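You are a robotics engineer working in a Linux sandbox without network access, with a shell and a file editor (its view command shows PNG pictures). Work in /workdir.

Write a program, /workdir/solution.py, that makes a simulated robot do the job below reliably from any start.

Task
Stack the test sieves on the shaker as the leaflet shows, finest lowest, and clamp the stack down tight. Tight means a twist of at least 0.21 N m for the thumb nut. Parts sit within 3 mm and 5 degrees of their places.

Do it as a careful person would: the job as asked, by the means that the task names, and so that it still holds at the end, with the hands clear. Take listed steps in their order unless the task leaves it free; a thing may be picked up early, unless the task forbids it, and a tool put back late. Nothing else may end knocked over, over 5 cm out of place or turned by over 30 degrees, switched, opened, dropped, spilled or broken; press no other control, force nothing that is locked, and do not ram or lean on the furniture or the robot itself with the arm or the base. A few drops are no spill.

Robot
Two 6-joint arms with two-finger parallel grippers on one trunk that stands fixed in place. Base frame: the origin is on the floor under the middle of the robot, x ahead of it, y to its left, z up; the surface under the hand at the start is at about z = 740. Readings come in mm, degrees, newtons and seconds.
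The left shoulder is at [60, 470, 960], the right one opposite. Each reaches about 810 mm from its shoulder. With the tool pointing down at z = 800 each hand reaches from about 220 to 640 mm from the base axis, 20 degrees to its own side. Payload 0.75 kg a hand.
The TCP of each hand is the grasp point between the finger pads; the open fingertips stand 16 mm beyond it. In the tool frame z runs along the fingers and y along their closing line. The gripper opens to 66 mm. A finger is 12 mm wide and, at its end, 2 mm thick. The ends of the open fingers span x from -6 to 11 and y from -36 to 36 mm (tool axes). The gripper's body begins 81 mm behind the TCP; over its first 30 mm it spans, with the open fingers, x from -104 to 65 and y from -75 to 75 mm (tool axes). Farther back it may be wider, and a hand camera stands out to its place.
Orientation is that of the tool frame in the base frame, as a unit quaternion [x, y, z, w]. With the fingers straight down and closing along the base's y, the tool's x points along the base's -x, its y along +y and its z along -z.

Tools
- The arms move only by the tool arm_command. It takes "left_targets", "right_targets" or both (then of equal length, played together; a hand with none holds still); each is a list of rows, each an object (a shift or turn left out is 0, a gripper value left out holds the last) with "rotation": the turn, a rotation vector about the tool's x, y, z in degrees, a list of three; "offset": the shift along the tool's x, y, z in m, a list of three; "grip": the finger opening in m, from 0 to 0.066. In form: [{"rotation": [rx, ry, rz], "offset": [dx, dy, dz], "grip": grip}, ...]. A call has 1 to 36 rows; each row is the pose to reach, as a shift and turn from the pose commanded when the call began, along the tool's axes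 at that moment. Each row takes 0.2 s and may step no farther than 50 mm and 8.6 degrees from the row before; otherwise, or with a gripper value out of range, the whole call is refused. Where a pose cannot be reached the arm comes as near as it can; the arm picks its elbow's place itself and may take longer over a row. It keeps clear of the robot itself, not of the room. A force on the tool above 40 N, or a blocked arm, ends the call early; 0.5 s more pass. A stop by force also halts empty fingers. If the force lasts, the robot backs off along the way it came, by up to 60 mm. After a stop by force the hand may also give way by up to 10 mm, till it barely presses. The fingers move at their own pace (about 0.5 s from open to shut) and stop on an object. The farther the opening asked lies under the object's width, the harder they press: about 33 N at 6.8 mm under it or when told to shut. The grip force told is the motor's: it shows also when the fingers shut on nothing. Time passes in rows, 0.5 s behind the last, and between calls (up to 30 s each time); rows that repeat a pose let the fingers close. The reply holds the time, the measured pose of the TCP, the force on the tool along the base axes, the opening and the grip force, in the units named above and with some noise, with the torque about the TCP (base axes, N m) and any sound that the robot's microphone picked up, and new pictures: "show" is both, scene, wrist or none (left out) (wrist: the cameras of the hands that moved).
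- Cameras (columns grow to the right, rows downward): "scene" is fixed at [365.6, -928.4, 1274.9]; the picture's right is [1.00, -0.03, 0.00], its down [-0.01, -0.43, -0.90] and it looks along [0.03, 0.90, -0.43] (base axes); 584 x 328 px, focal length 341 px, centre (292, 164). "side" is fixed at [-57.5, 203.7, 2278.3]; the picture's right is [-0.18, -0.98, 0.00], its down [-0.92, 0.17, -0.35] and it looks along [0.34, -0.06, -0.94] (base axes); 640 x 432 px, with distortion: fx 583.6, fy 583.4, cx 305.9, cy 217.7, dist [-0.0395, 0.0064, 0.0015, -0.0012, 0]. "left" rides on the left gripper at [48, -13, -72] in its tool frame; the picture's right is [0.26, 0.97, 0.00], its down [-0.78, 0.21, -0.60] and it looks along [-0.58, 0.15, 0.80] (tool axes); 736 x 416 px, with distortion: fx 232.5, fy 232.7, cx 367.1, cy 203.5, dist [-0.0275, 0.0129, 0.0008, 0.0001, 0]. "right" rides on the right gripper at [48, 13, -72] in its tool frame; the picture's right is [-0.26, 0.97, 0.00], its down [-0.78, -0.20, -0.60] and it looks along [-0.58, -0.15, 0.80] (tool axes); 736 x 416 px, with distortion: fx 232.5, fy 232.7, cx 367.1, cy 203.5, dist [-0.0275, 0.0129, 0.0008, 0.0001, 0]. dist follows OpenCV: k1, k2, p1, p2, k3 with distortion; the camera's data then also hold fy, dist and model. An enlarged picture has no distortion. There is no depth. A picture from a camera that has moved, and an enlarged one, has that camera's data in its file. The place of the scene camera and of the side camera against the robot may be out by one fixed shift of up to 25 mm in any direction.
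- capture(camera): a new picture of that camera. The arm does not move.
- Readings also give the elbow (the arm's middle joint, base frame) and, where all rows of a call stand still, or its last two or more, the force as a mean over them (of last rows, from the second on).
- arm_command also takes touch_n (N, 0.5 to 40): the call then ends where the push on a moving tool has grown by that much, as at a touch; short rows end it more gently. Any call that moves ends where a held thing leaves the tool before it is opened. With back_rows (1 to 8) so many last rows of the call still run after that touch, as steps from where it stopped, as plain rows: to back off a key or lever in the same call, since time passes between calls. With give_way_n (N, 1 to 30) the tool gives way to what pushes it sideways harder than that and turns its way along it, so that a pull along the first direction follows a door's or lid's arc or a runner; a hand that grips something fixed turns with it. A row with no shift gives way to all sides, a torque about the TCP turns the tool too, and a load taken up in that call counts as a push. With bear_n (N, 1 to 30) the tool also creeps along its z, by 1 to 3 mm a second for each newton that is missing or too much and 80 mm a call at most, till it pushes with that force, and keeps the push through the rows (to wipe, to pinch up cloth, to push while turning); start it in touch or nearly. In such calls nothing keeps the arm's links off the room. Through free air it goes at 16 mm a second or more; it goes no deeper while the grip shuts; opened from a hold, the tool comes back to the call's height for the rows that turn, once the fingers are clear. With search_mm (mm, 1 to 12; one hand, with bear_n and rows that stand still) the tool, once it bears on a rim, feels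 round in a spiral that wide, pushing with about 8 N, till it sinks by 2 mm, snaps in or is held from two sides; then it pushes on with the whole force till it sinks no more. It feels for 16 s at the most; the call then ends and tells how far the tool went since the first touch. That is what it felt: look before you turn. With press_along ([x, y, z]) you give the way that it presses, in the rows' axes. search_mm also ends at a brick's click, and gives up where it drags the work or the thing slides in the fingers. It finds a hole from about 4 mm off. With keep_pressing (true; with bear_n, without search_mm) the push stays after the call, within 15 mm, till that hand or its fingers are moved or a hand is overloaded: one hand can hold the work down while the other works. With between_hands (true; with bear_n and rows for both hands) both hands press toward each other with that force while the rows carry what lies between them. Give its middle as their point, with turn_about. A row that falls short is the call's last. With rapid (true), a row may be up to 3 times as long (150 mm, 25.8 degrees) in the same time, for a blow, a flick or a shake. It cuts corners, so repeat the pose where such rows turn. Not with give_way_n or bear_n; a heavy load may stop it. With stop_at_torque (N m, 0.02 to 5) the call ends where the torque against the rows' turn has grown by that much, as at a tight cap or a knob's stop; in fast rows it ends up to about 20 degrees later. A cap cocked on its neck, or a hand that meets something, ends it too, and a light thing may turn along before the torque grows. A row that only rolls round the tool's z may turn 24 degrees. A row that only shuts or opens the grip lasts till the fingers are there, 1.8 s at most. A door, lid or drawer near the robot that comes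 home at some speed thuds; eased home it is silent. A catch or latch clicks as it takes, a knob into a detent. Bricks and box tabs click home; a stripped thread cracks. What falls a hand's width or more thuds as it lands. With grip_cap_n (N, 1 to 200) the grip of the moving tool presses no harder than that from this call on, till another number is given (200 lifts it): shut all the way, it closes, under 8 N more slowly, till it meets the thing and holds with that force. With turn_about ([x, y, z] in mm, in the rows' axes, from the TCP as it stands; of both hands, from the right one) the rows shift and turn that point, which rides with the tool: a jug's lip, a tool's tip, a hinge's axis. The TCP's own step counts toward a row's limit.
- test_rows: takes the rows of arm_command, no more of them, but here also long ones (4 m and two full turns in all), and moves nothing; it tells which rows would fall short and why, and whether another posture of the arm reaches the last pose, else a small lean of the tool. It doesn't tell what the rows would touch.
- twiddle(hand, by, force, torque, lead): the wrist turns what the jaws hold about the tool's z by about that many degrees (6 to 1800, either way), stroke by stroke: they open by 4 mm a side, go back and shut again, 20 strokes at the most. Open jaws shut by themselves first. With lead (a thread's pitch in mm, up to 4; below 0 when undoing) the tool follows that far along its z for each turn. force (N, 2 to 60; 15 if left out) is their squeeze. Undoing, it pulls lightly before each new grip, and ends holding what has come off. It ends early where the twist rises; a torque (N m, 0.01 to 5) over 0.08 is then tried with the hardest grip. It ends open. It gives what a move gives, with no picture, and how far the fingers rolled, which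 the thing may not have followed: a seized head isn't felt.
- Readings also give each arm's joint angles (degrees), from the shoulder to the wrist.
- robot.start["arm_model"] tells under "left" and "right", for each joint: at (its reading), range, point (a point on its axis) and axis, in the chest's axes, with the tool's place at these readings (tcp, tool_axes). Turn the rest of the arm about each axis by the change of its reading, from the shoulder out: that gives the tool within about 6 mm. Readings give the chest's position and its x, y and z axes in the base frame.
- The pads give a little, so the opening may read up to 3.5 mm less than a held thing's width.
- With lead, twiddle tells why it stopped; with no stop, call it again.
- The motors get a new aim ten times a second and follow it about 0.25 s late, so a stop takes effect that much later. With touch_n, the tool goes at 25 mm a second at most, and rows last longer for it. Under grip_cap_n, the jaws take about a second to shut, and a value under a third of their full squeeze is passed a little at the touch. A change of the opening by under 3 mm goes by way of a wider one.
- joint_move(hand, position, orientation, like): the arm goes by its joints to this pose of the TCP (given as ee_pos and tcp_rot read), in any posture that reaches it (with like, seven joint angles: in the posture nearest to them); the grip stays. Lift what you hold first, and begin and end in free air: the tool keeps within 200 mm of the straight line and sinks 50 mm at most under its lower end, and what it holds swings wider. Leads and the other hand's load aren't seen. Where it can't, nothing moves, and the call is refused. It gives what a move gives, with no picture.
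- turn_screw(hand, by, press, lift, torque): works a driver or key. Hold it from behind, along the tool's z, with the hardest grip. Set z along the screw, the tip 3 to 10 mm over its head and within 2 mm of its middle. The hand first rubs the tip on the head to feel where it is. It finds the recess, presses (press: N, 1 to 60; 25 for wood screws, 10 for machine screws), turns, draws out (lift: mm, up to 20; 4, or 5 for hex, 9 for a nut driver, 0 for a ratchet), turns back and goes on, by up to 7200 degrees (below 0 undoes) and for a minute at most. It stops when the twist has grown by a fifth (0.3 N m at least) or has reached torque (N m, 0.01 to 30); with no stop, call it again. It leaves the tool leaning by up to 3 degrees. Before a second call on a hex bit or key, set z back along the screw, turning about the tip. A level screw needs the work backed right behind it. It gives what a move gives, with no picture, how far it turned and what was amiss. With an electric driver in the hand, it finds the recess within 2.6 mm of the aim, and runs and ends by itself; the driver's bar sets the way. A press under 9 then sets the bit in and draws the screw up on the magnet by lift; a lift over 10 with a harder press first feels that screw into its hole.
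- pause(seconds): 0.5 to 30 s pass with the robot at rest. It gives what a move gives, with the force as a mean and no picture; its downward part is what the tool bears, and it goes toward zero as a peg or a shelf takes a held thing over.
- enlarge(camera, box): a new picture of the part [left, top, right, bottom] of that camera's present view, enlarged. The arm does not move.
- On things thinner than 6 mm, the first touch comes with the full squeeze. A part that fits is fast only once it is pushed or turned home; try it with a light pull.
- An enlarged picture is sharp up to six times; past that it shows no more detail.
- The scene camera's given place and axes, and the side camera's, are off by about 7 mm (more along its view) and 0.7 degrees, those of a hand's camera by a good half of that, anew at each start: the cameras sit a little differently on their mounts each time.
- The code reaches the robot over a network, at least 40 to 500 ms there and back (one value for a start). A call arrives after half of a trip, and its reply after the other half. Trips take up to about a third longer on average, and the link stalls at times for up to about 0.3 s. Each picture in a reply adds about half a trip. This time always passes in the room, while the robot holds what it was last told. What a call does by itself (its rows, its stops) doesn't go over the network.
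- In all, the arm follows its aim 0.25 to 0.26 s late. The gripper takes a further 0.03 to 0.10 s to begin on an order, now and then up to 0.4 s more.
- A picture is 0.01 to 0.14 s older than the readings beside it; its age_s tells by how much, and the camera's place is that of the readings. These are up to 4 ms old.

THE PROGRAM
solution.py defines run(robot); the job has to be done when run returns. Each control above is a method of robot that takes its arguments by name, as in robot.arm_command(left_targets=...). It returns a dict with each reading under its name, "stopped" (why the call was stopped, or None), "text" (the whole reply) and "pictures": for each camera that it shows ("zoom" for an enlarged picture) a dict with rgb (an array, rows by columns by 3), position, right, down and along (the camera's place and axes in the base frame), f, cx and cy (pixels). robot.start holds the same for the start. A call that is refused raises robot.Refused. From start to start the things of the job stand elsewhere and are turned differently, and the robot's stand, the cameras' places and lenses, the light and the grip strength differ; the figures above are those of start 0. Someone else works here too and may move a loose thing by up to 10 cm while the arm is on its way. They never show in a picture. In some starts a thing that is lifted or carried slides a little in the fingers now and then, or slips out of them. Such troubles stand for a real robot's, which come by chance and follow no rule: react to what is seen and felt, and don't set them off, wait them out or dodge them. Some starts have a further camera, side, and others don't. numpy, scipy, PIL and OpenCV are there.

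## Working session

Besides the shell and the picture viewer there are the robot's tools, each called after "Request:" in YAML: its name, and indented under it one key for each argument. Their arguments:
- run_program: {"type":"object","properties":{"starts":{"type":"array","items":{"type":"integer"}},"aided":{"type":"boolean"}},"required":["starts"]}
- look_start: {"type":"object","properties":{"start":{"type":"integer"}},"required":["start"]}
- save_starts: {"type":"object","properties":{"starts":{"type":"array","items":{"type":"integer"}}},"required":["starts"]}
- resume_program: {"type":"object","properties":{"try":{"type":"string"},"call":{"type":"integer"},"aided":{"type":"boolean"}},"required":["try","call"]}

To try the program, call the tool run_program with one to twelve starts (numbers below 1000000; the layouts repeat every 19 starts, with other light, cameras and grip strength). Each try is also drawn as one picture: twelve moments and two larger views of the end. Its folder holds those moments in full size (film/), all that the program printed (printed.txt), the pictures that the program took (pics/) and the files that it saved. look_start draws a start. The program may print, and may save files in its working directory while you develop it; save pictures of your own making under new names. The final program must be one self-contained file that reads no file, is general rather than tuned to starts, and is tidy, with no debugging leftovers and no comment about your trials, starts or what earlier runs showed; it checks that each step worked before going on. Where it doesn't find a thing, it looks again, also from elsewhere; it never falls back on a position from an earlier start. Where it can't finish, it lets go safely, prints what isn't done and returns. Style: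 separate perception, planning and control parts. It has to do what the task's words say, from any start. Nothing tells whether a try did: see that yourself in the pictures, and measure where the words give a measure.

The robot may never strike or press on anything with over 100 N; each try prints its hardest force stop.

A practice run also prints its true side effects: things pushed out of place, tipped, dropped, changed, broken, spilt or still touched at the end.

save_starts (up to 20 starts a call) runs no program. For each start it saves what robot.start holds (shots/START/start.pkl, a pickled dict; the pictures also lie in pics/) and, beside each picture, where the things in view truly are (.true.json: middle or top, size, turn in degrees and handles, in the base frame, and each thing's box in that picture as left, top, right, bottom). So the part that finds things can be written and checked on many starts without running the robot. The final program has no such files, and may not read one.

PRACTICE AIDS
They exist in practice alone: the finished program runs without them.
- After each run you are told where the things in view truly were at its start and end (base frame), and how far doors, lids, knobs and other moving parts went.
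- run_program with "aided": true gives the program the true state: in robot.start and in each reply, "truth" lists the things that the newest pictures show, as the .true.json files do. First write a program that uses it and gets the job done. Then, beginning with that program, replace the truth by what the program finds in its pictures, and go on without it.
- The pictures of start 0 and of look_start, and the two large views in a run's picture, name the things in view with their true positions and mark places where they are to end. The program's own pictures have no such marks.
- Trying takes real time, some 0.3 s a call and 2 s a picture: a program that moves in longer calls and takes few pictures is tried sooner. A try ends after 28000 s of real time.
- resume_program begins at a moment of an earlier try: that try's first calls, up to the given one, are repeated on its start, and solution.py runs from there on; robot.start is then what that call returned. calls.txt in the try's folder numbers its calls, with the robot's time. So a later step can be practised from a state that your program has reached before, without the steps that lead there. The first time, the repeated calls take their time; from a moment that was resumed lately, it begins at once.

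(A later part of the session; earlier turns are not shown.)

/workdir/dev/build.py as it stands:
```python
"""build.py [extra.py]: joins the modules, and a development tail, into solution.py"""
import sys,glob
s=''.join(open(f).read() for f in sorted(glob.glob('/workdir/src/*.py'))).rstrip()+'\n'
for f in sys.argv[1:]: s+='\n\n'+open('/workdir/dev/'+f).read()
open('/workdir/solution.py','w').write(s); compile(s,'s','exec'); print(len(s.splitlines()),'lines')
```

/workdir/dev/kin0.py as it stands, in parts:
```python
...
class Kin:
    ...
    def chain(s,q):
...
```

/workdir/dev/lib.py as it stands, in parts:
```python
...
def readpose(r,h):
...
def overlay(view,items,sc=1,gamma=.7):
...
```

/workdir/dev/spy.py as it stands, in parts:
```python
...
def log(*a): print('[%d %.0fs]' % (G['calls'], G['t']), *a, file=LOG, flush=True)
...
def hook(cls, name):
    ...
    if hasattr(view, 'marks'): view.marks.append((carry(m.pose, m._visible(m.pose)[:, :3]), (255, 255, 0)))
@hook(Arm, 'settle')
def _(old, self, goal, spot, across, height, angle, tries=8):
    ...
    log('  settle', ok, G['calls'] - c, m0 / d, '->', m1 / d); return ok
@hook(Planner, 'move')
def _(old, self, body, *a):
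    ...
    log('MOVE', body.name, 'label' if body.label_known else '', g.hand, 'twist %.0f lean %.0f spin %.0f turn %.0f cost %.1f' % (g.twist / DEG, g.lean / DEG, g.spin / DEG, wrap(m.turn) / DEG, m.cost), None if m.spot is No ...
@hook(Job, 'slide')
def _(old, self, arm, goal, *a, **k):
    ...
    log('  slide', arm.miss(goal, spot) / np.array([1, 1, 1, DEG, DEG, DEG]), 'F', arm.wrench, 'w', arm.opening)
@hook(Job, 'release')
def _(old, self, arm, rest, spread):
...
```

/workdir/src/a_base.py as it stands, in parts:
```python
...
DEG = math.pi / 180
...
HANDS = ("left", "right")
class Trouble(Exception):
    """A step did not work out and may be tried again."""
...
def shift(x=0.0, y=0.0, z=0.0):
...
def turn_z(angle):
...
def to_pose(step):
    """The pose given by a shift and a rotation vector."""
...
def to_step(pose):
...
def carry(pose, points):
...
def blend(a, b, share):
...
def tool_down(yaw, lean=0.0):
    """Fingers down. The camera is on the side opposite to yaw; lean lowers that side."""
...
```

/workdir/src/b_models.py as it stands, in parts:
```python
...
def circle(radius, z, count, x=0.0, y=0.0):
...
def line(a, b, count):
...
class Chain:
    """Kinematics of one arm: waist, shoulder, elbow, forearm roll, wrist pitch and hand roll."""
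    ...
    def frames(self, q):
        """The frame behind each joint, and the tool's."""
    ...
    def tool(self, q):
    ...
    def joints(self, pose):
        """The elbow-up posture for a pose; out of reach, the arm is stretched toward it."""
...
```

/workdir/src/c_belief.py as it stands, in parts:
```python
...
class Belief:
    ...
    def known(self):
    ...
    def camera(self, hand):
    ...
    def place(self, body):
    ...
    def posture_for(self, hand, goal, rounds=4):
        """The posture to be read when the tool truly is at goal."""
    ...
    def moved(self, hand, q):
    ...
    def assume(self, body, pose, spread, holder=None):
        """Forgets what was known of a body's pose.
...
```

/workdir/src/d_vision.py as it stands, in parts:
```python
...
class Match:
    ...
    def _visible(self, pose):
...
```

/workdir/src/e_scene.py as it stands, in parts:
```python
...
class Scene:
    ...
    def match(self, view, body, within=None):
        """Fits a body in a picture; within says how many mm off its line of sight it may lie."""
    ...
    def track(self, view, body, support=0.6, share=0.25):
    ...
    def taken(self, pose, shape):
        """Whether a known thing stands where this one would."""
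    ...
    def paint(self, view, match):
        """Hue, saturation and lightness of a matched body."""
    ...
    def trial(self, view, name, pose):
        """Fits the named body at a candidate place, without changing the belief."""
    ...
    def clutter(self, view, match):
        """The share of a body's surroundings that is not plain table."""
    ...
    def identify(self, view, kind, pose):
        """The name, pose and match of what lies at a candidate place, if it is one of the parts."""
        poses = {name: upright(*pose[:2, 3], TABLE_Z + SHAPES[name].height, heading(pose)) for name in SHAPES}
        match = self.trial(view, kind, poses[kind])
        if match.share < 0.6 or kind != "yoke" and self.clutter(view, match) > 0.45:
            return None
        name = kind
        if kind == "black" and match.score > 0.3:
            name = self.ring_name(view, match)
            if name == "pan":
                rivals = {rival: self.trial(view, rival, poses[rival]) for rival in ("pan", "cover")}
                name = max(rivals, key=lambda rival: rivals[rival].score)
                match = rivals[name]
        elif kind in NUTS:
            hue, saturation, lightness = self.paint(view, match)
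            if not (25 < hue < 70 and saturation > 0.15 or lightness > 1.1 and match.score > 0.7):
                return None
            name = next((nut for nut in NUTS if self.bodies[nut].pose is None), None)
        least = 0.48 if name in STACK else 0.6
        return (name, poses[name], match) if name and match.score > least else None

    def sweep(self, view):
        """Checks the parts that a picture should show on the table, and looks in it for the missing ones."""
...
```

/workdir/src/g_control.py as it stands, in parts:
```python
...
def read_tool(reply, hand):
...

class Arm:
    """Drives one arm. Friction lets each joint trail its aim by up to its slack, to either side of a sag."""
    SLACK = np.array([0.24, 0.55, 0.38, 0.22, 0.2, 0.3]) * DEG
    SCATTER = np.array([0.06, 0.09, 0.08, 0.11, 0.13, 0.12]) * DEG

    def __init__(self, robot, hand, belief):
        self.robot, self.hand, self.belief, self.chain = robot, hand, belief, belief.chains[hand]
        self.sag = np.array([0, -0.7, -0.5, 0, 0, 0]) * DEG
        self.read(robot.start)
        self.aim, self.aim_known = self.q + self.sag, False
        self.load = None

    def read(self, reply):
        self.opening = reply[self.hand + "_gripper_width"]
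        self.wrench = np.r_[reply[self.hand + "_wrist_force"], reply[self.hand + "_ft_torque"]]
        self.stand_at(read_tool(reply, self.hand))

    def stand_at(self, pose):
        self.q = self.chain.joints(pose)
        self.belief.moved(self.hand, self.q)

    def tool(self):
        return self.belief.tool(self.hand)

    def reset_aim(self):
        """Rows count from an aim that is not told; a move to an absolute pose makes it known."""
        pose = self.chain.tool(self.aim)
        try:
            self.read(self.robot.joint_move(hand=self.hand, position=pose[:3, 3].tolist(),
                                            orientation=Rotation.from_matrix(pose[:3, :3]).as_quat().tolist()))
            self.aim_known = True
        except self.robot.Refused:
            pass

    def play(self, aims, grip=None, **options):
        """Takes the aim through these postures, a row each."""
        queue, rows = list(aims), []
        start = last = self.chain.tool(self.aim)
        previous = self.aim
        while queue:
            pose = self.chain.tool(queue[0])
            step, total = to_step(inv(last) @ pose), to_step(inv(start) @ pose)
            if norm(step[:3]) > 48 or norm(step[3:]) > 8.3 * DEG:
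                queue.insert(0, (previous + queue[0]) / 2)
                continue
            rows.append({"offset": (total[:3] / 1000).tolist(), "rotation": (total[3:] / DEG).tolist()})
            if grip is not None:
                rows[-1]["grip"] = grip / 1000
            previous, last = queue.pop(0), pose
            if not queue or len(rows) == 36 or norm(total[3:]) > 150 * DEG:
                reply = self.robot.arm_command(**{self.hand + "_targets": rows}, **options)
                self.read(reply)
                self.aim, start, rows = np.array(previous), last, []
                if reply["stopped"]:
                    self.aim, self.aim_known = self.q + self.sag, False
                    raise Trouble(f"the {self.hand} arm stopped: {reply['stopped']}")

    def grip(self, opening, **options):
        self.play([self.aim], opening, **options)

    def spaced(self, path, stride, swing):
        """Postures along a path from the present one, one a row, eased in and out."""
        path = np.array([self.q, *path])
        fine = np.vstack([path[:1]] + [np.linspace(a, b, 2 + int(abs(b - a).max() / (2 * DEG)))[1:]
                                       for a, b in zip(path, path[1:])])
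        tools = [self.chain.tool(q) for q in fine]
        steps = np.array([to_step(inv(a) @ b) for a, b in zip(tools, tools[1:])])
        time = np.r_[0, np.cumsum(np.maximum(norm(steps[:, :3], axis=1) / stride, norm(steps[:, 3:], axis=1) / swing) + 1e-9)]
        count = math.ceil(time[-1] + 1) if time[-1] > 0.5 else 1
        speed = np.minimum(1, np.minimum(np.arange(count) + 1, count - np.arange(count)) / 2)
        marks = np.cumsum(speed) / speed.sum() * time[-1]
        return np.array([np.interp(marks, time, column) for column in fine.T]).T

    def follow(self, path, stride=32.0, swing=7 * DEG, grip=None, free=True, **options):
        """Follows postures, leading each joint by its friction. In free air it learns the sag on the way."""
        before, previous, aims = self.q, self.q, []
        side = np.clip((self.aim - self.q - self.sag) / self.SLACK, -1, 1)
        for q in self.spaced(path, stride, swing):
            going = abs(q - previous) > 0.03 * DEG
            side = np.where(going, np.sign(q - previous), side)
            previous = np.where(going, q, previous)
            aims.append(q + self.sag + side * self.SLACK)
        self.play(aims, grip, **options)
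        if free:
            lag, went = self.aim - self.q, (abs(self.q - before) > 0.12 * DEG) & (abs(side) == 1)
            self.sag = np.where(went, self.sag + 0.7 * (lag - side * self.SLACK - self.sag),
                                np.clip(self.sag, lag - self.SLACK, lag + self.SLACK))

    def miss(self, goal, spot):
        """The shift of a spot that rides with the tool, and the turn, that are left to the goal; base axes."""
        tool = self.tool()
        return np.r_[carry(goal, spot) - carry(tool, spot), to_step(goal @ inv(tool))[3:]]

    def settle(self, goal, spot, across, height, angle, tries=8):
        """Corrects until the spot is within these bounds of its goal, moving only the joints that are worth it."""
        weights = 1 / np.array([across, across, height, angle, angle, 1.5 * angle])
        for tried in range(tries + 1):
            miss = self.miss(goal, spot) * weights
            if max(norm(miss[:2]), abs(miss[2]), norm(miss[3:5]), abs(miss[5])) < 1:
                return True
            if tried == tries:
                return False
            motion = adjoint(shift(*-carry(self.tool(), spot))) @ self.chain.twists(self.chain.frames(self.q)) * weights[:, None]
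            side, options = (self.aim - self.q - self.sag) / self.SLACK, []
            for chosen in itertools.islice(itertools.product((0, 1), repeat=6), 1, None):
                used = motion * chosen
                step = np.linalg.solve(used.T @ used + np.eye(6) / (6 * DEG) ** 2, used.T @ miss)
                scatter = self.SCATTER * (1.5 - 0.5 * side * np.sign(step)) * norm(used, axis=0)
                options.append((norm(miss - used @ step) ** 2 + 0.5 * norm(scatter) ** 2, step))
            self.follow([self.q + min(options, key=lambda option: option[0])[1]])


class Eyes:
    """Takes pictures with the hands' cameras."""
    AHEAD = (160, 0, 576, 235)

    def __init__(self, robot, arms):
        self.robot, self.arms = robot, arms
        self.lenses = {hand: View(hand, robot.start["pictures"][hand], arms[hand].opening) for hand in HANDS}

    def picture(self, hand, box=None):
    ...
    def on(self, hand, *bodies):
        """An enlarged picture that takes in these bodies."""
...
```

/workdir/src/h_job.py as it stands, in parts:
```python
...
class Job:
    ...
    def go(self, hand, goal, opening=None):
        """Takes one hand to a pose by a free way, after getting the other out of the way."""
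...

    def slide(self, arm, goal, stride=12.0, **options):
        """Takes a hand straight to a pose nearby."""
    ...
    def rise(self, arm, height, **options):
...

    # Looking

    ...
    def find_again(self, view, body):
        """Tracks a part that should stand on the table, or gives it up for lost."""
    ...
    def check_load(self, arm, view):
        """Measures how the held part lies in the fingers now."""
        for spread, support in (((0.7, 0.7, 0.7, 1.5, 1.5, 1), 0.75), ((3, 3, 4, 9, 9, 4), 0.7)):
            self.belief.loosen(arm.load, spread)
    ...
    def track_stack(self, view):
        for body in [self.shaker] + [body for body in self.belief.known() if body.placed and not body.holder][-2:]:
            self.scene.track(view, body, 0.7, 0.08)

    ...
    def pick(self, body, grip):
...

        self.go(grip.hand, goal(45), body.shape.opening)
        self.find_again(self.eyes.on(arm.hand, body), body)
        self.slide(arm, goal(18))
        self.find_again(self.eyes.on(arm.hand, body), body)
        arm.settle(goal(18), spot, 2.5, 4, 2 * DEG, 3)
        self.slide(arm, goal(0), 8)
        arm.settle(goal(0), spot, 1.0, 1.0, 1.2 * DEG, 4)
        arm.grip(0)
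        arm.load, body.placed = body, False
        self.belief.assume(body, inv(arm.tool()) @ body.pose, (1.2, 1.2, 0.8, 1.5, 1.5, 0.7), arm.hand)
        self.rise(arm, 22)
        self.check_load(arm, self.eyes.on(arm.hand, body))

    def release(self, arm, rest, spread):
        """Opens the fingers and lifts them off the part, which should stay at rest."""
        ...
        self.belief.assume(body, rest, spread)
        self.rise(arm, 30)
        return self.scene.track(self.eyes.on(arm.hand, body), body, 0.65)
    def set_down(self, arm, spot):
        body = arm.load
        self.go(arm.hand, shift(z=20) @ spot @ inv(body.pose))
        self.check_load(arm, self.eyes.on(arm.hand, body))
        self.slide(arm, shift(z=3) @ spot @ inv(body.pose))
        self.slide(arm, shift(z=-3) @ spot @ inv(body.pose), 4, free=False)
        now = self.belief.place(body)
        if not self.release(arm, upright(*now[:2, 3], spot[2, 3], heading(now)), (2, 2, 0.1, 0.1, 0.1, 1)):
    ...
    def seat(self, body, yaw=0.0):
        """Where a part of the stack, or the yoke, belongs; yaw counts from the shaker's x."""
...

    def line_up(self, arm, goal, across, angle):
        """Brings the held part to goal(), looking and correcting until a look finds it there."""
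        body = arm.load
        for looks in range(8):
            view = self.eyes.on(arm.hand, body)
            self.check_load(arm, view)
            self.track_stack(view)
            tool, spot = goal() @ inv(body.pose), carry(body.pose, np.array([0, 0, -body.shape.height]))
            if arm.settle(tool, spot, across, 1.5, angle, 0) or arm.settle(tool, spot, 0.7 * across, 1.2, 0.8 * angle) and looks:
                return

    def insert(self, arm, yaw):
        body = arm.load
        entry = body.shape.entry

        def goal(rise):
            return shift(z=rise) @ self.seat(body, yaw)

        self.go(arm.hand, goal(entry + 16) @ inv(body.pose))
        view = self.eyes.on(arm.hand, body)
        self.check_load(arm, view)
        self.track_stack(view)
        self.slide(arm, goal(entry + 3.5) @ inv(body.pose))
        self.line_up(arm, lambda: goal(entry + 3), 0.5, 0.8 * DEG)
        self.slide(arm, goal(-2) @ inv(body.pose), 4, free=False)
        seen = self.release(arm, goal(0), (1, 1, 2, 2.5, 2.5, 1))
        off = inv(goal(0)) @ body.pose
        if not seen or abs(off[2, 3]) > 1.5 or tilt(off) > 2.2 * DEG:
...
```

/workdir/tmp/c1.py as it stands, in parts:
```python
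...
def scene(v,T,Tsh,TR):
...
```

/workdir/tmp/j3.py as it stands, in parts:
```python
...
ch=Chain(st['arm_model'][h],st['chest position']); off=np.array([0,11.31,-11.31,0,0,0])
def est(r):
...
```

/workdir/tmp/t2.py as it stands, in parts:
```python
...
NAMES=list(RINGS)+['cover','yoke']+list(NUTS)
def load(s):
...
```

View /workdir/tmp/a.png

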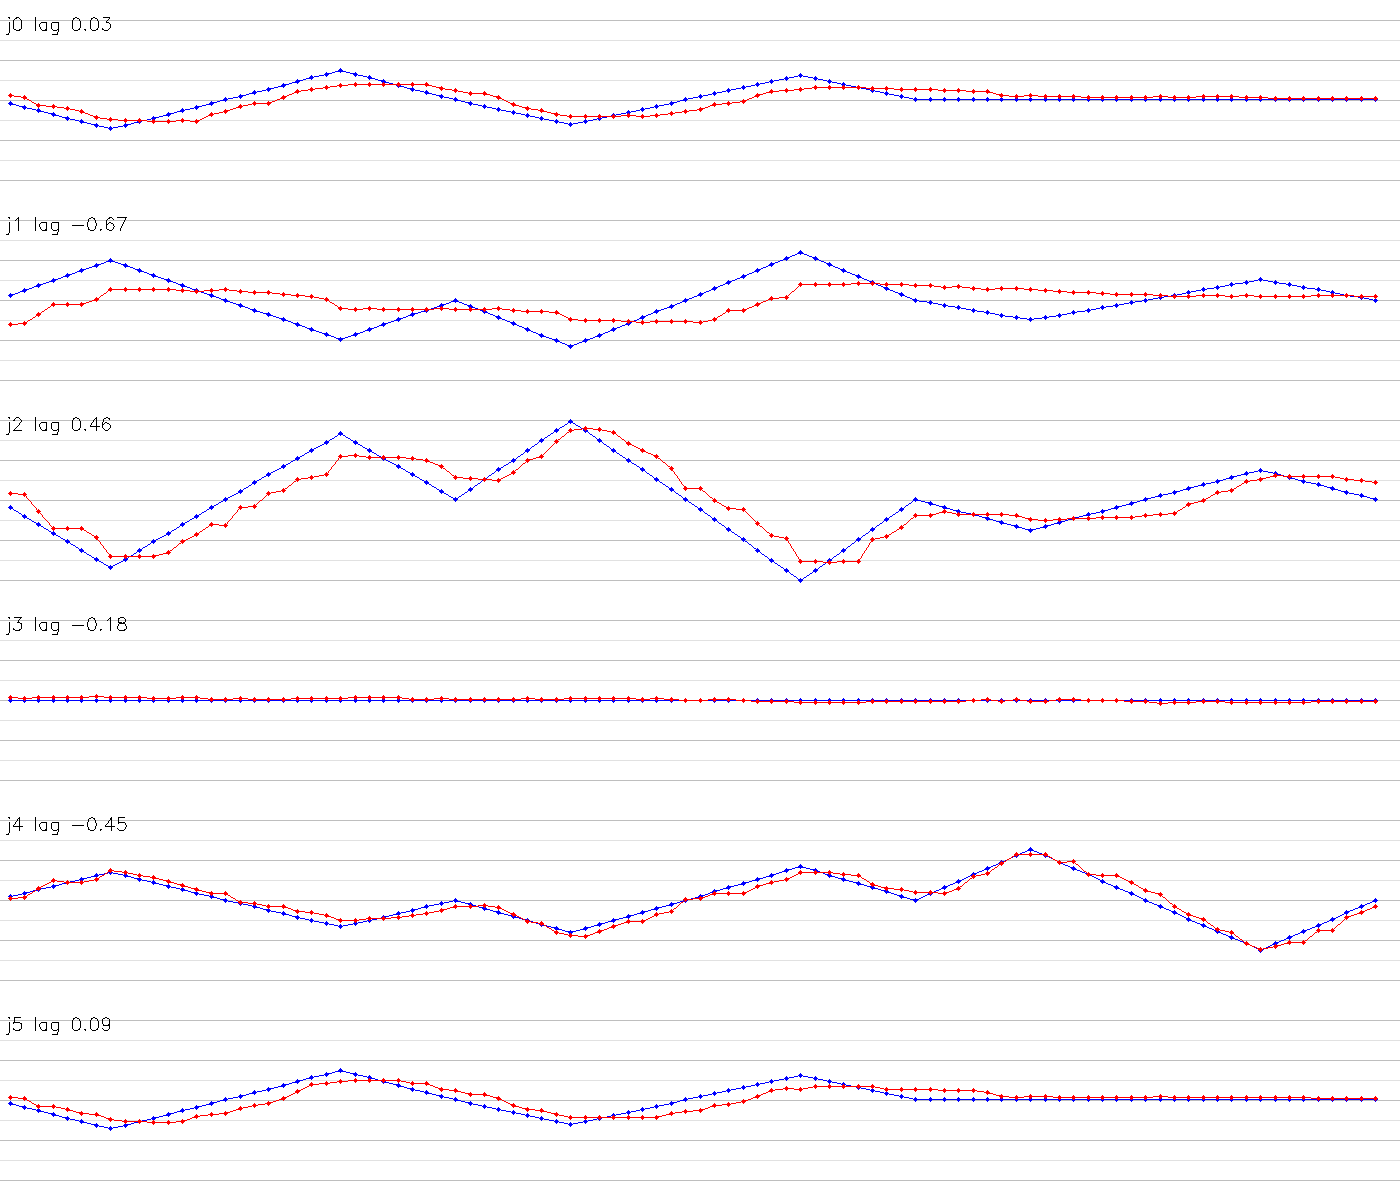

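```bash
cd /workdir && cat > tmp/j4.py <<'E'
import sys; sys.path.insert(0,'tmp')
from j3 import *
def play(A,w,q0):
    out=[];q=q0
    for a in A: q=np.clip(q,a-w,a+w); out.append(q)
    return np.array(out)
for f in('010_start0','011_start0'):
    O=pickle.load(open(f'runs/{f}/x3.pkl','rb')); A=np.array([a for t,a,r in O]); Q=np.array([est(r) for t,a,r in O])/DEG; tags=[o[0] for o in O]
    T=[ch.tool(a) for a in A]
    for tag in dict.fromkeys(tags):
        I=[i for i,t in enumerate(tags) if t==tag]
        if len(I)<12 or tag in('j0','j3','m3'): continue
        p=(A[I][:,[1,2,4]].sum(1)-A[0][[1,2,4]].sum())/DEG
        print(f,tag); print(' pitch',' '.join('%5.2f'%x for x in p)); print(' q4-a4',' '.join('%5.2f'%x for x in Q[I,4]-A[I,4]/DEG))
    print(A[0][[1,2,4]].sum()/DEG, Rotation.from_matrix(T[0][:3,:3]).as_quat())
E
python tmp/j4.py
```

```text
010_start0 j1
 pitch  0.20  0.40  0.60  0.80  1.00  1.20  1.40  1.60  1.80  2.00  2.20  2.40  2.20  2.00  1.80  1.60  1.40  1.20  1.00  0.80  0.60  0.40  0.20  0.00 -0.20 -0.40 -0.60 -0.80 -0.60 -0.40 -0.20  0.00  0.20  0.40
 q4-a4  0.16 -0.16  0.23 -0.05  0.21  0.12 -0.07  0.22 -0.09  0.13 -0.04  0.38  0.42  0.10  0.22  0.43  0.59  0.57  0.21  0.26  0.05  0.24  0.35  0.03  0.05  0.37  0.23  0.34  0.22 -0.09  0.22  0.24  0.11  0.07
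010_start0 j2
 pitch  0.60  0.80  1.00  1.20  1.40  1.60  1.80  2.00  2.20  2.40  2.60  2.80  2.60  2.40  2.20  2.00  1.80  1.60  1.40  1.20  1.00  0.80  0.60  0.40  0.20  0.00 -0.20 -0.40 -0.20  0.00  0.20  0.40  0.60  0.80
 q4-a4 -0.17 -0.19 -0.17 -0.03 -0.08 -0.08 -0.08  0.04 -0.17 -0.05 -0.19  0.03  0.32  0.15  0.19  0.28  0.36  0.25  0.34  0.36  0.41  0.35 -0.13 -0.04  0.40  0.32  0.26  0.47  0.23 -0.18  0.21  0.23  0.22 -0.10
010_start0 j4
 pitch  1.00  1.20  1.40  1.60  1.80  2.00  2.20  2.40  2.60  2.80  3.00  3.20  3.00  2.80  2.60  2.40  2.20  2.00  1.80  1.60  1.40  1.20  1.00  0.80  0.60  0.40  0.20  0.00  0.20  0.40  0.60  0.80  1.00  1.20
 q4-a4  0.00 -0.19  0.04 -0.19  0.17 -0.02 -0.25  0.16 -0.04 -0.35  0.15 -0.04  0.19  0.07  0.18  0.16  0.24  0.37  0.53  0.49  0.45  0.43  0.54  0.42  0.14  0.33  0.11  0.26  0.06 -0.17  0.16 -0.13  0.02 -0.25
178.4407454398644 [ 0.    1.   -0.01  0.01]
011_start0 m1
 pitch  0.20  0.40  0.60  0.80  1.00  1.20  1.40  1.60  1.80  2.00  1.80  1.60  1.40  1.20  1.00  0.80  0.60  0.40  0.20  0.00 -0.20 -0.40 -0.60 -0.80 -0.60 -0.40 -0.20  0.00
 q4-a4 -0.16  0.16 -0.14  0.54 -0.12  0.21  0.15 -0.20 -0.22 -0.18  0.11  0.17  0.24 -0.09  0.20 -0.00  0.01  0.34 -0.19 -0.18  0.25 -0.09 -0.05  0.33  0.31 -0.08 -0.10  0.24
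011_start0 m2
 pitch  0.20  0.40  0.60  0.80  1.00  1.20  1.40  1.60  1.80  2.00  1.80  1.60  1.40  1.20  1.00  0.80  0.60  0.40  0.20  0.00 -0.20 -0.40 -0.60 -0.80 -0.60 -0.40 -0.20  0.00
 q4-a4  0.10 -0.17  0.19  0.05 -0.12 -0.37 -0.19 -0.25  0.31  0.22  0.27  0.17  0.18  0.52 -0.17 -0.00  0.35  0.56  0.66  0.04  0.15  0.44 -0.04  0.02  0.02  0.31  0.20 -0.17
011_start0 m4
 pitch  0.20  0.40  0.60  0.80  1.00  1.20  1.40  1.60  1.80  2.00  1.80  1.60  1.40  1.20  1.00  0.80  0.60  0.40  0.20  0.00 -0.20 -0.40 -0.60 -0.80 -0.60 -0.40 -0.20  0.00
 q4-a4 -0.30 -0.40  0.20 -0.36 -0.45  0.05 -0.14 -0.28 -0.50 -0.35 -0.14  0.34  0.58  0.79  0.06  0.25  0.42  0.34  0.53  0.36  0.23  0.43  0.33  0.56  0.37  0.03  0.27  0.02
011_start0 alt
 pitch  0.20  0.00  0.20  0.00  0.20  0.00  0.20  0.00  0.01  0.00  0.01  0.00  0.01  0.00  0.01  0.00  0.05  0.10  0.15  0.20  0.25  0.30  0.35  0.40
 q4-a4 -0.20  0.25  0.19  0.19  0.19  0.18  0.14  0.24  0.28  0.27  0.28  0.27  0.27  0.28  0.28  0.27  0.28  0.21  0.16  0.16  0.06  0.05 -0.04 -0.16
011_start0 slow
 pitch  0.60  0.80  1.00  1.20  1.40  1.60  1.80  2.00  2.20  2.40  2.20  2.00  1.80  1.60  1.40  1.20  1.00  0.80  0.60  0.40  0.20  0.00 -0.20 -0.40 -0.20  0.00  0.20  0.40  0.60  0.80  1.00  1.20  1.40  1.60  1.40  1.20  1.00  0.80  0.60  0.40  0.20  0.00 -0.20 -0.40 -0.60 -0.80 -1.00 -1.20
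 q4-a4 -0.17  0.12 -0.12 -0.06 -0.28  0.15 -0.38 -0.00 -0.08 -0.28 -0.28  0.15  0.31 -0.10  0.07  0.60  0.00 -0.07 -0.11  0.26 -0.14  0.12  0.46  0.25  0.09  0.06  0.03 -0.16  0.21 -0.06 -0.04 -0.34 -0.36  0.13  0.41  0.12  0.03  0.32  0.13 -0.03 -0.06  0.31  0.21 -0.10  0.32  0.13  0.25 -0.03
178.4407454398644 [ 0.    1.   -0.01  0.01]
```

```bash
cd /workdir && cat > dev/x3.py <<'E'
def main(robot):
    job=Job(robot); arm=job.arms['left']; arm.reset_aim(); out=[]; rng=np.random.default_rng(0)
    arm.follow([arm.chain.joints(shift(520,300,1050)@tool_down(0,15*DEG))])
    arm.follow([arm.chain.joints(shift(555,300,900)@tool_down(0))])
    def rec(tag): out.append((tag,arm.aim.copy(),{k:v for k,v in G['last'].items() if k!='pictures'}))
    T0=arm.chain.tool(arm.aim); a0=arm.aim.copy()
    def away(d):
        return arm.chain.tool(a0+np.array([d[0],d[1],d[2],0,-d[1]-d[2],0])*DEG)[:3,3]-T0[:3,3]
    for tag,w,n in (('all1',away((.7,-2.5,-1.5)),1),('all3',away((.7,-2.5,-1.5)),3),('all8',away((.7,-2.5,-1.5)),8),('elb1',away((.7,0,-1.8)),1),('elb4',away((.7,0,-1.8)),4),('up2',np.array([2,5,15.]),2),('in2',away((.7,-2.6,3)),2)):
        print(tag,w)
        for i in range(14):
            T=shift(*rng.uniform(-2,2,3))@T0
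            arm.play([arm.chain.joints(shift(*(w*k))@T) for k in [1,1]+list(np.linspace(1,0,n+1)[1:])]); rec(tag)
    for i in range(30):
        T=shift(*rng.uniform(-2,2,3))@to_pose(np.r_[T0[:3,3],rng.uniform(-1,1,3)*DEG])@shift(*-T0[:3,3])@T0; w=away((.7,-2.5,-1.5))
        A=shift(*w)@T@to_pose([0,0,0,0,2*DEG,0])
        arm.play([arm.chain.joints(x) for x in (A,A,blend(A,T,.5),T)]); rec('rot')
    pickle.dump(out,open('x3.pkl','wb'))
E
python dev/build.py spy.py x3.py; cat > tmp/j5.py <<'E'
import sys; sys.path.insert(0,'tmp')
from j3 import *
O=pickle.load(open(f'runs/{sys.argv[1]}/x3.pkl','rb')); tags=[o[0] for o in O]
for tag in dict.fromkeys(tags):
    I=[o for o in O if o[0]==tag][1:]; A=np.array([o[1] for o in I]); Q=np.array([est(o[2]) for o in I])
    E=np.array([ch.tool(q)[:3,3]-ch.tool(a)[:3,3] for a,q in zip(A,Q)]); E=E@turn_z(-A[0,0])[:3,:3]
    print(tag,'lag',((A-Q)/DEG).mean(0),'sd',((A-Q)/DEG).std(0),'rad,tan,z',E.std(0))
E
```

```text
1573 lines
```

Request:
run_program:
  starts: [0]

```text
start 0: the program ran to its end; ended at 202 s after 131 calls; force stops 0; side effects: none; picture: runs/012_start0/film.png
truly, at the start (base frame, mm): catch pan middle [408.0, 396.0, 752.0], turned 129.0 degrees; test sieve middle [492.0, -106.0, 752.0], turned -23.0 degrees; test sieve middle [334.0, 263.0, 752.0], turned -137.0 degrees; test sieve middle [561.0, -237.0, 752.0], turned 145.0 degrees; test sieve middle [585.0, 254.0, 752.0], turned -15.0 degrees; test sieve middle [380.0, -232.0, 752.0], turned 4.0 degrees; test sieve middle [461.0, 272.0, 752.0], turned -30.0 degrees; test sieve middle [341.0, 77.0, 752.0], turned -62.0 degrees; sieve cover middle [550.0, 438.0, 753.0], turned 21.0 degrees; clamp yoke middle [444.0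, -385.0, 747.0], turned 144.0 degrees; thumb nut middle [621.0, 72.0, 749.0], turned -150.0 degrees; thumb nut middle [302.0, -266.0, 749.0], turned -118.0 degrees
truly, at the end (base frame, mm): catch pan middle [408.0, 396.0, 752.0], turned 129.0 degrees; test sieve middle [492.0, -106.0, 752.0], turned -23.0 degrees; test sieve middle [334.0, 263.0, 752.0], turned -137.0 degrees; test sieve middle [561.0, -237.0, 752.0], turned 145.0 degrees; test sieve middle [585.0, 254.0, 752.0], turned -15.0 degrees; test sieve middle [380.0, -232.0, 752.0], turned 4.0 degrees; test sieve middle [461.0, 272.0, 752.0], turned -30.0 degrees; test sieve middle [341.0, 77.0, 752.0], turned -62.0 degrees; sieve cover middle [550.0, 438.0, 753.0], turned 21.0 degrees; clamp yoke middle [444.0, -385.0, 747.0], turned 144.0 degrees; thumb nut middle [621.0, 72.0, 749.0], turned -150.0 degrees; thumb nut middle [302.0, -266.0, 749.0], turned -118.0 degrees; sieve leaflet middle [810.0, 441.0, 873.0], turned -101.0 degrees
all1 [-7.72 -4.15 30.52]
all3 [-7.72 -4.15 30.52]
all8 [-7.72 -4.15 30.52]
elb1 [-0.64 -6.64  9.29]
elb4 [-0.64 -6.64  9.29]
up2 [ 2.  5. 15.]
in2 [-11.37  -2.85   8.14]
```

```bash
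cd /workdir && python tmp/j5.py 012_start0
```

```text
all1 lag [-0.28 -0.46  0.14  0.12 -0.56 -0.1 ] sd [0.09 0.15 0.28 0.02 0.2  0.09] rad,tan,z [0.56 0.8  1.08]
all3 lag [-0.3  -0.5  -0.    0.11 -0.33 -0.14] sd [0.07 0.11 0.17 0.01 0.13 0.06] rad,tan,z [0.41 0.67 0.69]
all8 lag [-0.29 -0.53  0.02  0.09 -0.32 -0.1 ] sd [0.04 0.12 0.16 0.03 0.08 0.04] rad,tan,z [0.41 0.37 0.5 ]
elb1 lag [-0.3  -1.05  0.01  0.05 -0.31 -0.1 ] sd [0.04 0.25 0.23 0.03 0.15 0.04] rad,tan,z [0.64 0.39 2.81]
elb4 lag [-0.29 -1.05 -0.1   0.05 -0.24 -0.13] sd [0.06 0.25 0.24 0.02 0.14 0.05] rad,tan,z [0.81 0.56 3.01]
up2 lag [ 0.25 -0.94 -0.19  0.05 -0.18  0.44] sd [0.06 0.23 0.14 0.02 0.09 0.05] rad,tan,z [0.57 0.53 2.37]
in2 lag [-0.32 -0.4  -1.13  0.06  0.03 -0.16] sd [0.07 0.11 0.17 0.01 0.09 0.07] rad,tan,z [0.53 0.67 0.58]
rot lag [-0.18 -0.68 -0.12 -0.2  -0.32 -0.09] sd [0.11 0.23 0.31 0.1  0.24 0.14] rad,tan,z [0.75 0.96 2.44]
```

```bash
cd /workdir && cat > tmp/j6.py <<'E'
import sys; sys.path.insert(0,'dev')
from lib import *
rows=[]
def lever(ch,q):
    fr=ch.frames(q); p=lambda i:fr[i,:3,3]; c=carry(fr[-1],np.array([0,0,-130.])); u=fr[1,:3,1]
    def mom(i,pts): return sum(m*np.cross(x-p(i),[0,0,-1])@u for m,x in pts)
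    return mom(1,[(.8,(p(1)+p(2))/2),(.8,(p(2)+p(3))/2),(1.2,c)])/1000, mom(2,[(.8,(p(2)+p(3))/2),(1.2,c)])/1000
for s in range(19,29):
    L=pickle.load(open(f'runs/008_start{s}/log.pkl','rb')); st=L[0]; ch={h:Chain(st['arm_model'][h],st['chest position']) for h in HANDS}
    prev={h:ch[h].joints(readpose(st,h)) for h in HANDS}; k=1
    for h,y in(('left',110),('left',480),('right',-290)):
        yaw=(-15 if h=='left' else 15)*DEG
        for x,z,l in((335,1060,0),(440,1050,10)):
            a=ch[h].joints(shift(x,y,z)@tool_down(yaw,l*DEG))
            if l==0 and y!=480: k+=1
            q=ch[h].joints(readpose(L[k]['read'],h)); k+=1
            rows.append((s,h,*lever(ch[h],q),(q-prev[h])/DEG,(a-q)/DEG)); prev[h]=q
for f in sys.argv[1:]:
  M=pickle.load(open(f'runs/{f}/moves.pkl','rb')); st=pickle.load(open(f'runs/{f}/start.pkl','rb'))
  ch={h:Chain(st['arm_model'][h],st['chest position']) for h in HANDS}; cmd={}; prev={}
  for n,name,k,r in M:
    if name=='joint_move':
        h=k['hand']; T=shift(*k['position']); T[:3,:3]=Rotation.from_quat(k['orientation']).as_matrix(); cmd[h]=T
    elif name=='arm_command':
        h='left' if 'left_targets' in k else 'right'; row=k[h+'_targets'][-1]
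        if h not in cmd: continue
        cmd[h]=cmd[h]@to_pose(np.r_[np.array(row['offset'])*1000,np.array(row['rotation'])*DEG])
    if r['stopped']: cmd.pop(h); continue
    q=ch[h].joints(readpose(r,h))
    if h in prev and abs(q-prev[h]).max()>3*DEG: rows.append((int(f.split('start')[1]),h,*lever(ch[h],q),(q-prev[h])/DEG,(ch[h].joints(cmd[h])-q)/DEG))
    prev[h]=q
im=np.full((800,1500,3),255,np.uint8)
for j in range(6):
    x0,y0=30+500*(j%3),130+400*(j//3)
    for v in np.arange(-2.5,1.1,.5): cv2.line(im,(x0,int(y0-100*v)),(x0+450,int(y0-100*v)),(200,200,200) if v else (0,0,0))
    for v in np.arange(0,1.3,.2): cv2.line(im,(x0+int(v*380),y0-100),(x0+int(v*380),y0+250),(220,220,220))
    for s,h,l1,l2,d,lag in rows:
        if abs(d[j])>.5: cv2.circle(im,(int(x0+380*(l2 if j==2 else l1)),int(y0-100*lag[j])),3,(0,0,255) if d[j]>0 else (255,0,0),-1 if h=='left' else 1)
cv2.imwrite('tmp/a.png',im)
E
python tmp/j6.py 009_start0
```

```text
(no output)
```

View /workdir/tmp/a.png

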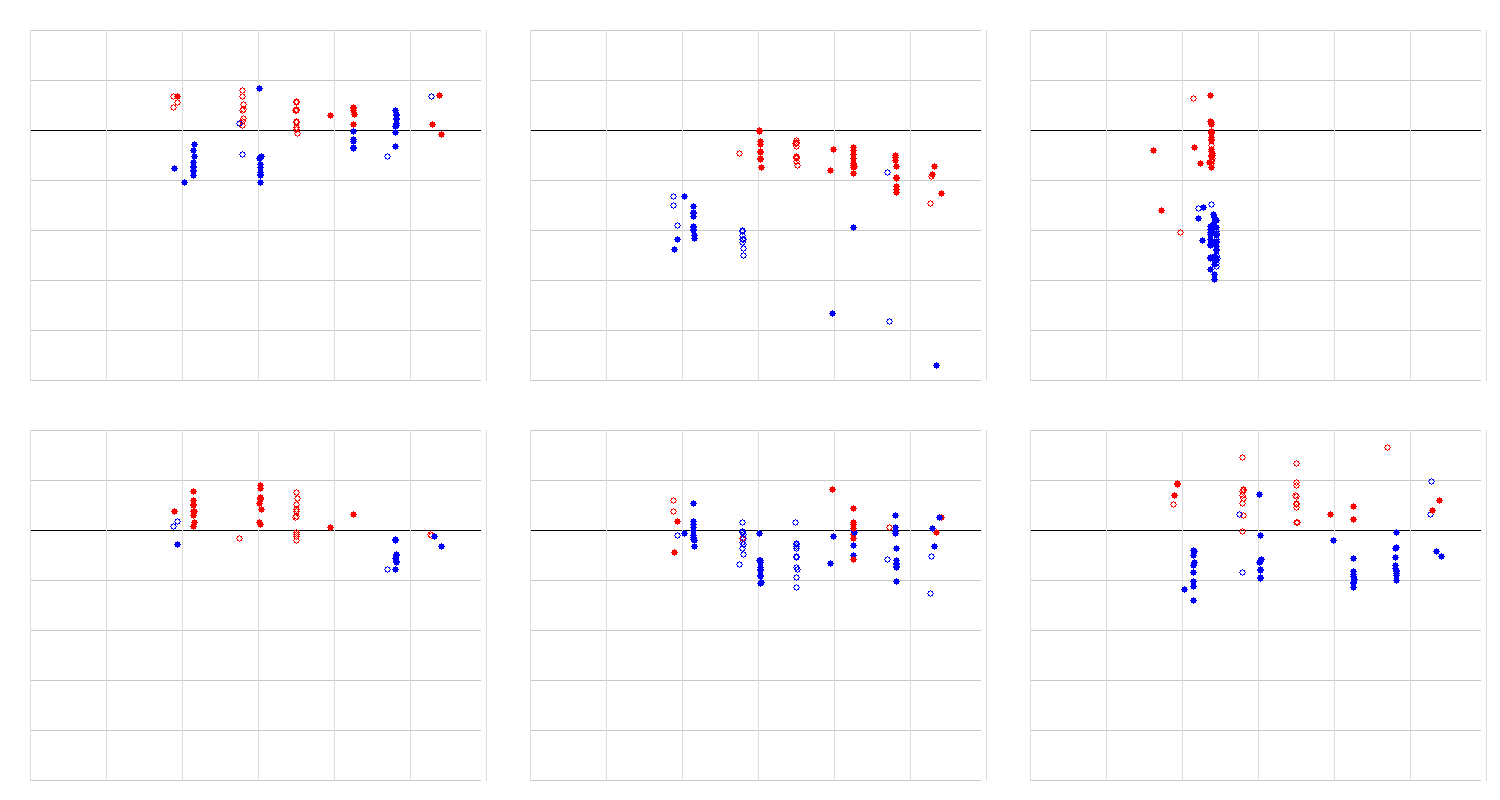

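```bash
cd /workdir && python - <<'E'
p='/workdir/src/g_control.py'; s=open(p).read()
a=s.index('class Arm:'); b=s.index('class Eyes:')
new='''class Arm:
    """Drives one arm.

    plan is the posture it should be in, aim the one that the motors are told, q the one it is in. Each
    joint trails its aim by a sag under load and by its friction, on the side that it last turned to.
    """

    def __init__(self, robot, hand, belief):
        self.robot, self.hand, self.belief, self.chain = robot, hand, belief, belief.chains[hand]
        self.load = None
        self.read(robot.start)
        self.forget_aim()

    def read(self, reply):
        self.opening = reply[self.hand + "_gripper_width"]
        self.wrench = np.r_[reply[self.hand + "_wrist_force"], reply[self.hand + "_ft_torque"]]
        self.stand_at(read_tool(reply, self.hand))

    def stand_at(self, pose):
        self.q = self.chain.joints(pose)
        self.belief.moved(self.hand, self.q)

    def tool(self):
        return self.belief.tool(self.hand)

    def lag(self, q):
        on_elbow = 0.49 * math.sin(q[1] + q[2]) + 0.08 * math.sin(q[1] + q[2] + q[4])
        on_shoulder = on_elbow + 0.73 * math.sin(q[1])
        sag = np.array([0, -1.28 * on_shoulder, -1.25 * on_elbow, 0, -0.07, 0])
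        friction = np.array([0.25, 0.87 * max(on_shoulder, 0.3), 1.05 * on_elbow, 0.2, 0.15, 0.33])
        return (sag + self.sides * friction) * DEG

    def forget_aim(self):
        self.plan, self.aim, self.sides, self.aim_known = self.q, self.q, np.zeros(6), False

    def reset_aim(self):
        """Rows count from an aim that is not told; a move to an absolute pose makes it known."""
        aim = self.q + self.lag(self.q)
        pose = self.chain.tool(aim)
        try:
            self.read(self.robot.joint_move(hand=self.hand, position=pose[:3, 3].tolist(),
                                            orientation=Rotation.from_matrix(pose[:3, :3]).as_quat().tolist()))
            self.plan, self.aim, self.aim_known = self.q, aim, True
        except self.robot.Refused:
            pass

    def play(self, aims, grip=None, **options):
        """Takes the aim through these postures, a row each."""
        queue, rows = list(aims), []
        start = last = self.chain.tool(self.aim)
        previous = self.aim
        while queue:
            pose = self.chain.tool(queue[0])
            step, total = to_step(inv(last) @ pose), to_step(inv(start) @ pose)
            if norm(step[:3]) > 48 or norm(step[3:]) > 8.3 * DEG:
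                queue.insert(0, (previous + queue[0]) / 2)
                continue
            rows.append({"offset": (total[:3] / 1000).tolist(), "rotation": (total[3:] / DEG).tolist()})
            if grip is not None:
                rows[-1]["grip"] = grip / 1000
            previous, last = queue.pop(0), pose
            if not queue or len(rows) == 36 or norm(total[3:]) > 150 * DEG:
                reply = self.robot.arm_command(**{self.hand + "_targets": rows}, **options)
                self.read(reply)
                self.aim, start, rows = previous, last, []
                if reply["stopped"]:
                    self.forget_aim()
                    raise Trouble(f"the {self.hand} arm {reply['stopped']}")

    def grip(self, opening, **options):
        self.play([self.aim], opening, **options)

    def spaced(self, path, stride, swing):
        """Postures along a path from the planned one, one a row, eased in and out."""
        path = np.array([self.plan, *path])
        fine = np.vstack([path[:1]] + [np.linspace(a, b, 2 + int(abs(b - a).max() / (2 * DEG)))[1:]
                                       for a, b in zip(path, path[1:])])
        tools = [self.chain.tool(q) for q in fine]
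        steps = np.array([to_step(inv(a) @ b) for a, b in zip(tools, tools[1:])])
        time = np.r_[0, np.cumsum(np.maximum(norm(steps[:, :3], axis=1) / stride, norm(steps[:, 3:], axis=1) / swing) + 1e-9)]
        count = math.ceil(time[-1] + 1) if time[-1] > 0.5 else 1
        speed = np.minimum(1, np.minimum(np.arange(count) + 1, count - np.arange(count)) / 2)
        marks = np.cumsum(speed) / speed.sum() * time[-1]
        return np.array([np.interp(marks, time, column) for column in fine.T]).T

    def follow(self, path, stride=32.0, swing=7 * DEG, grip=None, **options):
        """Follows postures, leading each joint by its lag."""
        aims, turned = [], self.plan
        for self.plan in self.spaced(path, stride, swing):
            going = abs(self.plan - turned) > 0.06 * DEG
            self.sides = np.where(going, np.sign(self.plan - turned), self.sides)
            turned = np.where(going, self.plan, turned)
            aims.append(self.plan + self.lag(self.plan))
        self.play(aims, grip, **options)

    def lift(self, height, stride=12.0, **options):
        """Goes straight up, or down, from the planned pose."""
        pose = self.chain.tool(self.plan)
        self.follow([self.chain.joints(shift(z=z) @ pose) for z in np.linspace(0, height, 2 + int(abs(height) / 6))[1:]],
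                    stride, **options)

    def sink(self, depth):
        """Goes slowly down, with the lead of each joint kept as it is."""
        pose, lag = self.chain.tool(self.plan), self.aim - self.plan
        path = [self.chain.joints(shift(z=-z) @ pose) for z in np.linspace(0, depth, 2 + int(depth / 2))[1:]]
        self.plan = path[-1]
        self.play([q + lag for q in path])

    def miss(self, goal, spot):
        """The shift of a spot that rides with the tool, and the turn, that are left to the goal; base axes."""
        tool = self.tool()
        return np.r_[carry(goal, spot) - carry(tool, spot), to_step(goal @ inv(tool))[3:]]

    def dock(self, goal, spot, angle):
        """Corrects what is left to the goal; turns smaller than angle are let be.

        The arm backs off and comes down again with every joint turning the same way each time, so
        that friction leaves the same lag each time.
        """
        miss, centre = self.miss(goal, spot), carry(self.tool(), spot)
        miss[3:] *= norm(miss[3:]) > angle
        miss[:3] *= 1 - 0.4 * np.exp(-(miss[:3] / 1.2) ** 2)
        true = shift(*centre) @ to_pose(miss) @ shift(*-centre) @ self.belief.tool(self.hand, self.plan)
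        end = self.belief.posture_for(self.hand, true)
        pose = self.chain.tool(end)
        back = self.chain.joints(shift(z=8) @ pose)
        back[:3] = np.minimum(back, end - 0.5 * DEG)[:3]
        wrist = self.chain.frames(back)[3, :3, 3] - self.chain.frames(end)[3, :3, 3]
        self.follow([self.chain.joints(shift(*wrist) @ pose)], 10)
        self.follow([end], 2)

    def near(self, goal, spot, across, height, angle):
        miss = self.miss(goal, spot)
        return norm(miss[:2]) < across and abs(miss[2]) < height and norm(miss[3:]) < angle

    def settle(self, goal, spot, across, height, angle, tries=5):
        for _ in range(tries):
            if self.near(goal, spot, across, height, angle):
                return True
            self.dock(goal, spot, 0.85 * angle)
        return self.near(goal, spot, across, height, angle)


'''
open(p,'w').write(s[:a]+new+s[b:])

p='/workdir/src/h_job.py'; s=open(p).read()
a=s.index('    def slide(self'); b=s.index('    # Looking')
s=s[:a]+s[b:]
a=s.index('        self.go(grip.hand, goal(45)'); b=s.index('    def release(')
s=s[:a]+'''        self.go(grip.hand, goal(45), body.shape.opening)
        self.find_again(self.eyes.on(arm.hand, body), body)
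        arm.dock(goal(17), spot, 0)
        self.find_again(self.eyes.on(arm.hand, body), body)
        arm.settle(goal(17), spot, 1.5, 3, 1.5 * DEG, 3)
        arm.sink(-arm.miss(goal(0), spot)[2])
        arm.grip(0)
        arm.load, body.placed = body, False
        self.belief.assume(body, inv(arm.tool()) @ body.pose, (1.2, 1.2, 0.8, 1.5, 1.5, 0.7), arm.hand)
        arm.lift(22)
        self.check_load(arm, self.eyes.on(arm.hand, body))

'''+s[b:]
s=s.replace("self.rise(arm, 30)","arm.lift(30)")
s=s.replace('''        self.go(arm.hand, shift(z=20) @ spot @ inv(body.pose))
        self.check_load(arm, self.eyes.on(arm.hand, body))
        self.slide(arm, shift(z=3) @ spot @ inv(body.pose))
        self.slide(arm, shift(z=-3) @ spot @ inv(body.pose), 4, free=False)
''','''        self.go(arm.hand, shift(z=25) @ spot @ inv(body.pose))
        self.check_load(arm, self.eyes.on(arm.hand, body))
        arm.dock(shift(z=8) @ spot @ inv(body.pose), body.pose[:3, 3], 0)
        arm.sink(self.belief.place(body)[2, 3] - spot[2, 3] + 2.5)
''')
a=s.index('    def line_up('); b=s.index("        seen = self.release(")
s=s[:a]+'''    def line_up(self, arm, goal, across, angle):
        """Brings the held part to goal(), looking and correcting until it is there."""
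        body = arm.load
        for looks in range(4):
            view = self.eyes.on(arm.hand, body)
            self.check_load(arm, view)
            self.track_stack(view)
            tool, spot = goal() @ inv(body.pose), carry(body.pose, np.array([0, 0, -body.shape.height]))
            close = arm.near(tool, spot, 2.5, 4, 2 * DEG)
            if arm.settle(tool, spot, across, 1.2, angle) and close:
                return

    def insert(self, arm, yaw):
        body = arm.load
        entry = body.shape.entry

        def goal(rise):
            return shift(z=rise) @ self.seat(body, yaw)

        self.go(arm.hand, goal(entry + 20) @ inv(body.pose))
        view = self.eyes.on(arm.hand, body)
        self.check_load(arm, view)
        self.track_stack(view)
        arm.dock(goal(entry + 5) @ inv(body.pose), body.pose[:3, 3], 0)
        self.line_up(arm, lambda: goal(entry + 2.5), 0.55, 1.0 * DEG)
        arm.sink(self.belief.place(body)[2, 3] - goal(-2)[2, 3])
'''+s[b:]
s=s.replace('''self.scene.track(view, body, 0.7, 0.08)''','''self.scene.track(view, body, 0.7, 0.04 if body is self.shaker else 0.12)''').replace("1.5, 1.5, 1), 0.75), ((3, 3, 4, 9, 9, 4), 0.7))","1.5, 1.5, 1), 0.65), ((3, 3, 4, 9, 9, 4), 0.65))")
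open(p,'w').write(s)

p='/workdir/src/e_scene.py'; s=open(p).read()
s=s.replace('''        if match.share < 0.6 or kind != "yoke" and self.clutter(view, match) > 0.45:
            return None
''','''        if match.share < 0.6 or kind != "yoke" and self.clutter(view, match) > 0.45:
            return None
        if self.taken(self.belief.camera(view.hand) @ match.pose, match.shape):
            return None
''')
open(p,'w').write(s)
p='/workdir/dev/spy.py'; s=open(p).read()
a=s.index("@hook(Arm, 'settle')"); b=s.index("@hook(Planner, 'move')")
s=s[:a]+'''D6 = np.array([1, 1, 1, DEG, DEG, DEG])
@hook(Arm, 'dock')
def _(old, self, goal, spot, angle):
    m0 = self.miss(goal, spot); old(self, goal, spot, angle); log('  dock', m0 / D6, '->', self.miss(goal, spot) / D6)
'''+s[b:]
a=s.index("@hook(Job, 'slide')"); b=s.index("@hook(Job, 'release')")
s=s[:a]+'''@hook(Arm, 'sink')
def _(old, self, depth, *a, **k):
    spot = np.array([3, 0, 9.]) if self.load is None else carry(self.load.pose, np.array([0, 0, -self.load.shape.height])); goal = shift(z=-depth) @ self.tool()
    old(self, depth, *a, **k); log('  sink %.1f' % depth, self.miss(goal, spot) / D6, 'F', self.wrench, 'w', self.opening)
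'''+s[b:]
open(p,'w').write(s)
E
python dev/build.py spy.py
cat > tmp/m1.py <<'E'
import sys; sys.path.insert(0,'tmp')
from t2 import *
for s,n in((20,7),(22,3)):
    L,B,S=load(s); T=list(json.load(open(f'tmp/truth{s%19}.json'))); print(T[n]['centre']); ims=[]
    old=S.identify
    def idf(view,kind,pose):
        r=old(view,kind,pose)
        if kind=='black' and norm(pose[:2,3]-T[n]['centre'][:2])<40:
            m=S.trial(view,kind,pose); print(pose[:2,3],r and r[0],m.score,m.share,S.clutter(view,m),S.paint(view,m)); ims.append(overlay(view,[(carry(m.pose,m._visible(m.pose)[:,:3]),(0,255,0))]))
        return r
    S.identify=idf
    for i in (2,1,4,3,7,6):
        v=view(B,L[i]); S.sweep(v); print(i,B.bodies[NAMES[n]].pose is not None)
E
OMP_NUM_THREADS=1 python tmp/m1.py
```

```text
1579 lines
[639.0, -103.0, 752.0]
[622. -86.] None 0.6057221111203802 0.5955056179775281 0.3728813559322034 (np.float32(51.235813), np.float32(0.13423821), np.float64(0.21193454242234727))
2 False
1 False
4 False
3 False
[ 630. -122.] None 0.7049784064362449 0.25842696629213485 0.425531914893617 (np.float32(50.394375), np.float32(0.092826955), np.float64(0.18167774910965268))
[ 650. -112.] None 0.7199783521028414 0.2640449438202247 0.425531914893617 (np.float32(37.635284), np.float32(0.06285088), np.float64(0.18357648328686788))
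7 False
6 False
[698.0, -174.0, 752.0]
[ 690. -186.] None 0.6283416045309351 1.0 0.527027027027027 (np.float32(126.80817), np.float32(0.42307407), np.float64(0.22744517392342933))
[ 670. -168.] None 0.6192242155809546 1.0 0.527027027027027 (np.float32(126.80817), np.float32(0.42307407), np.float64(0.22716618302531325))
2 False
1 False
4 False
3 False
7 False
6 False
```

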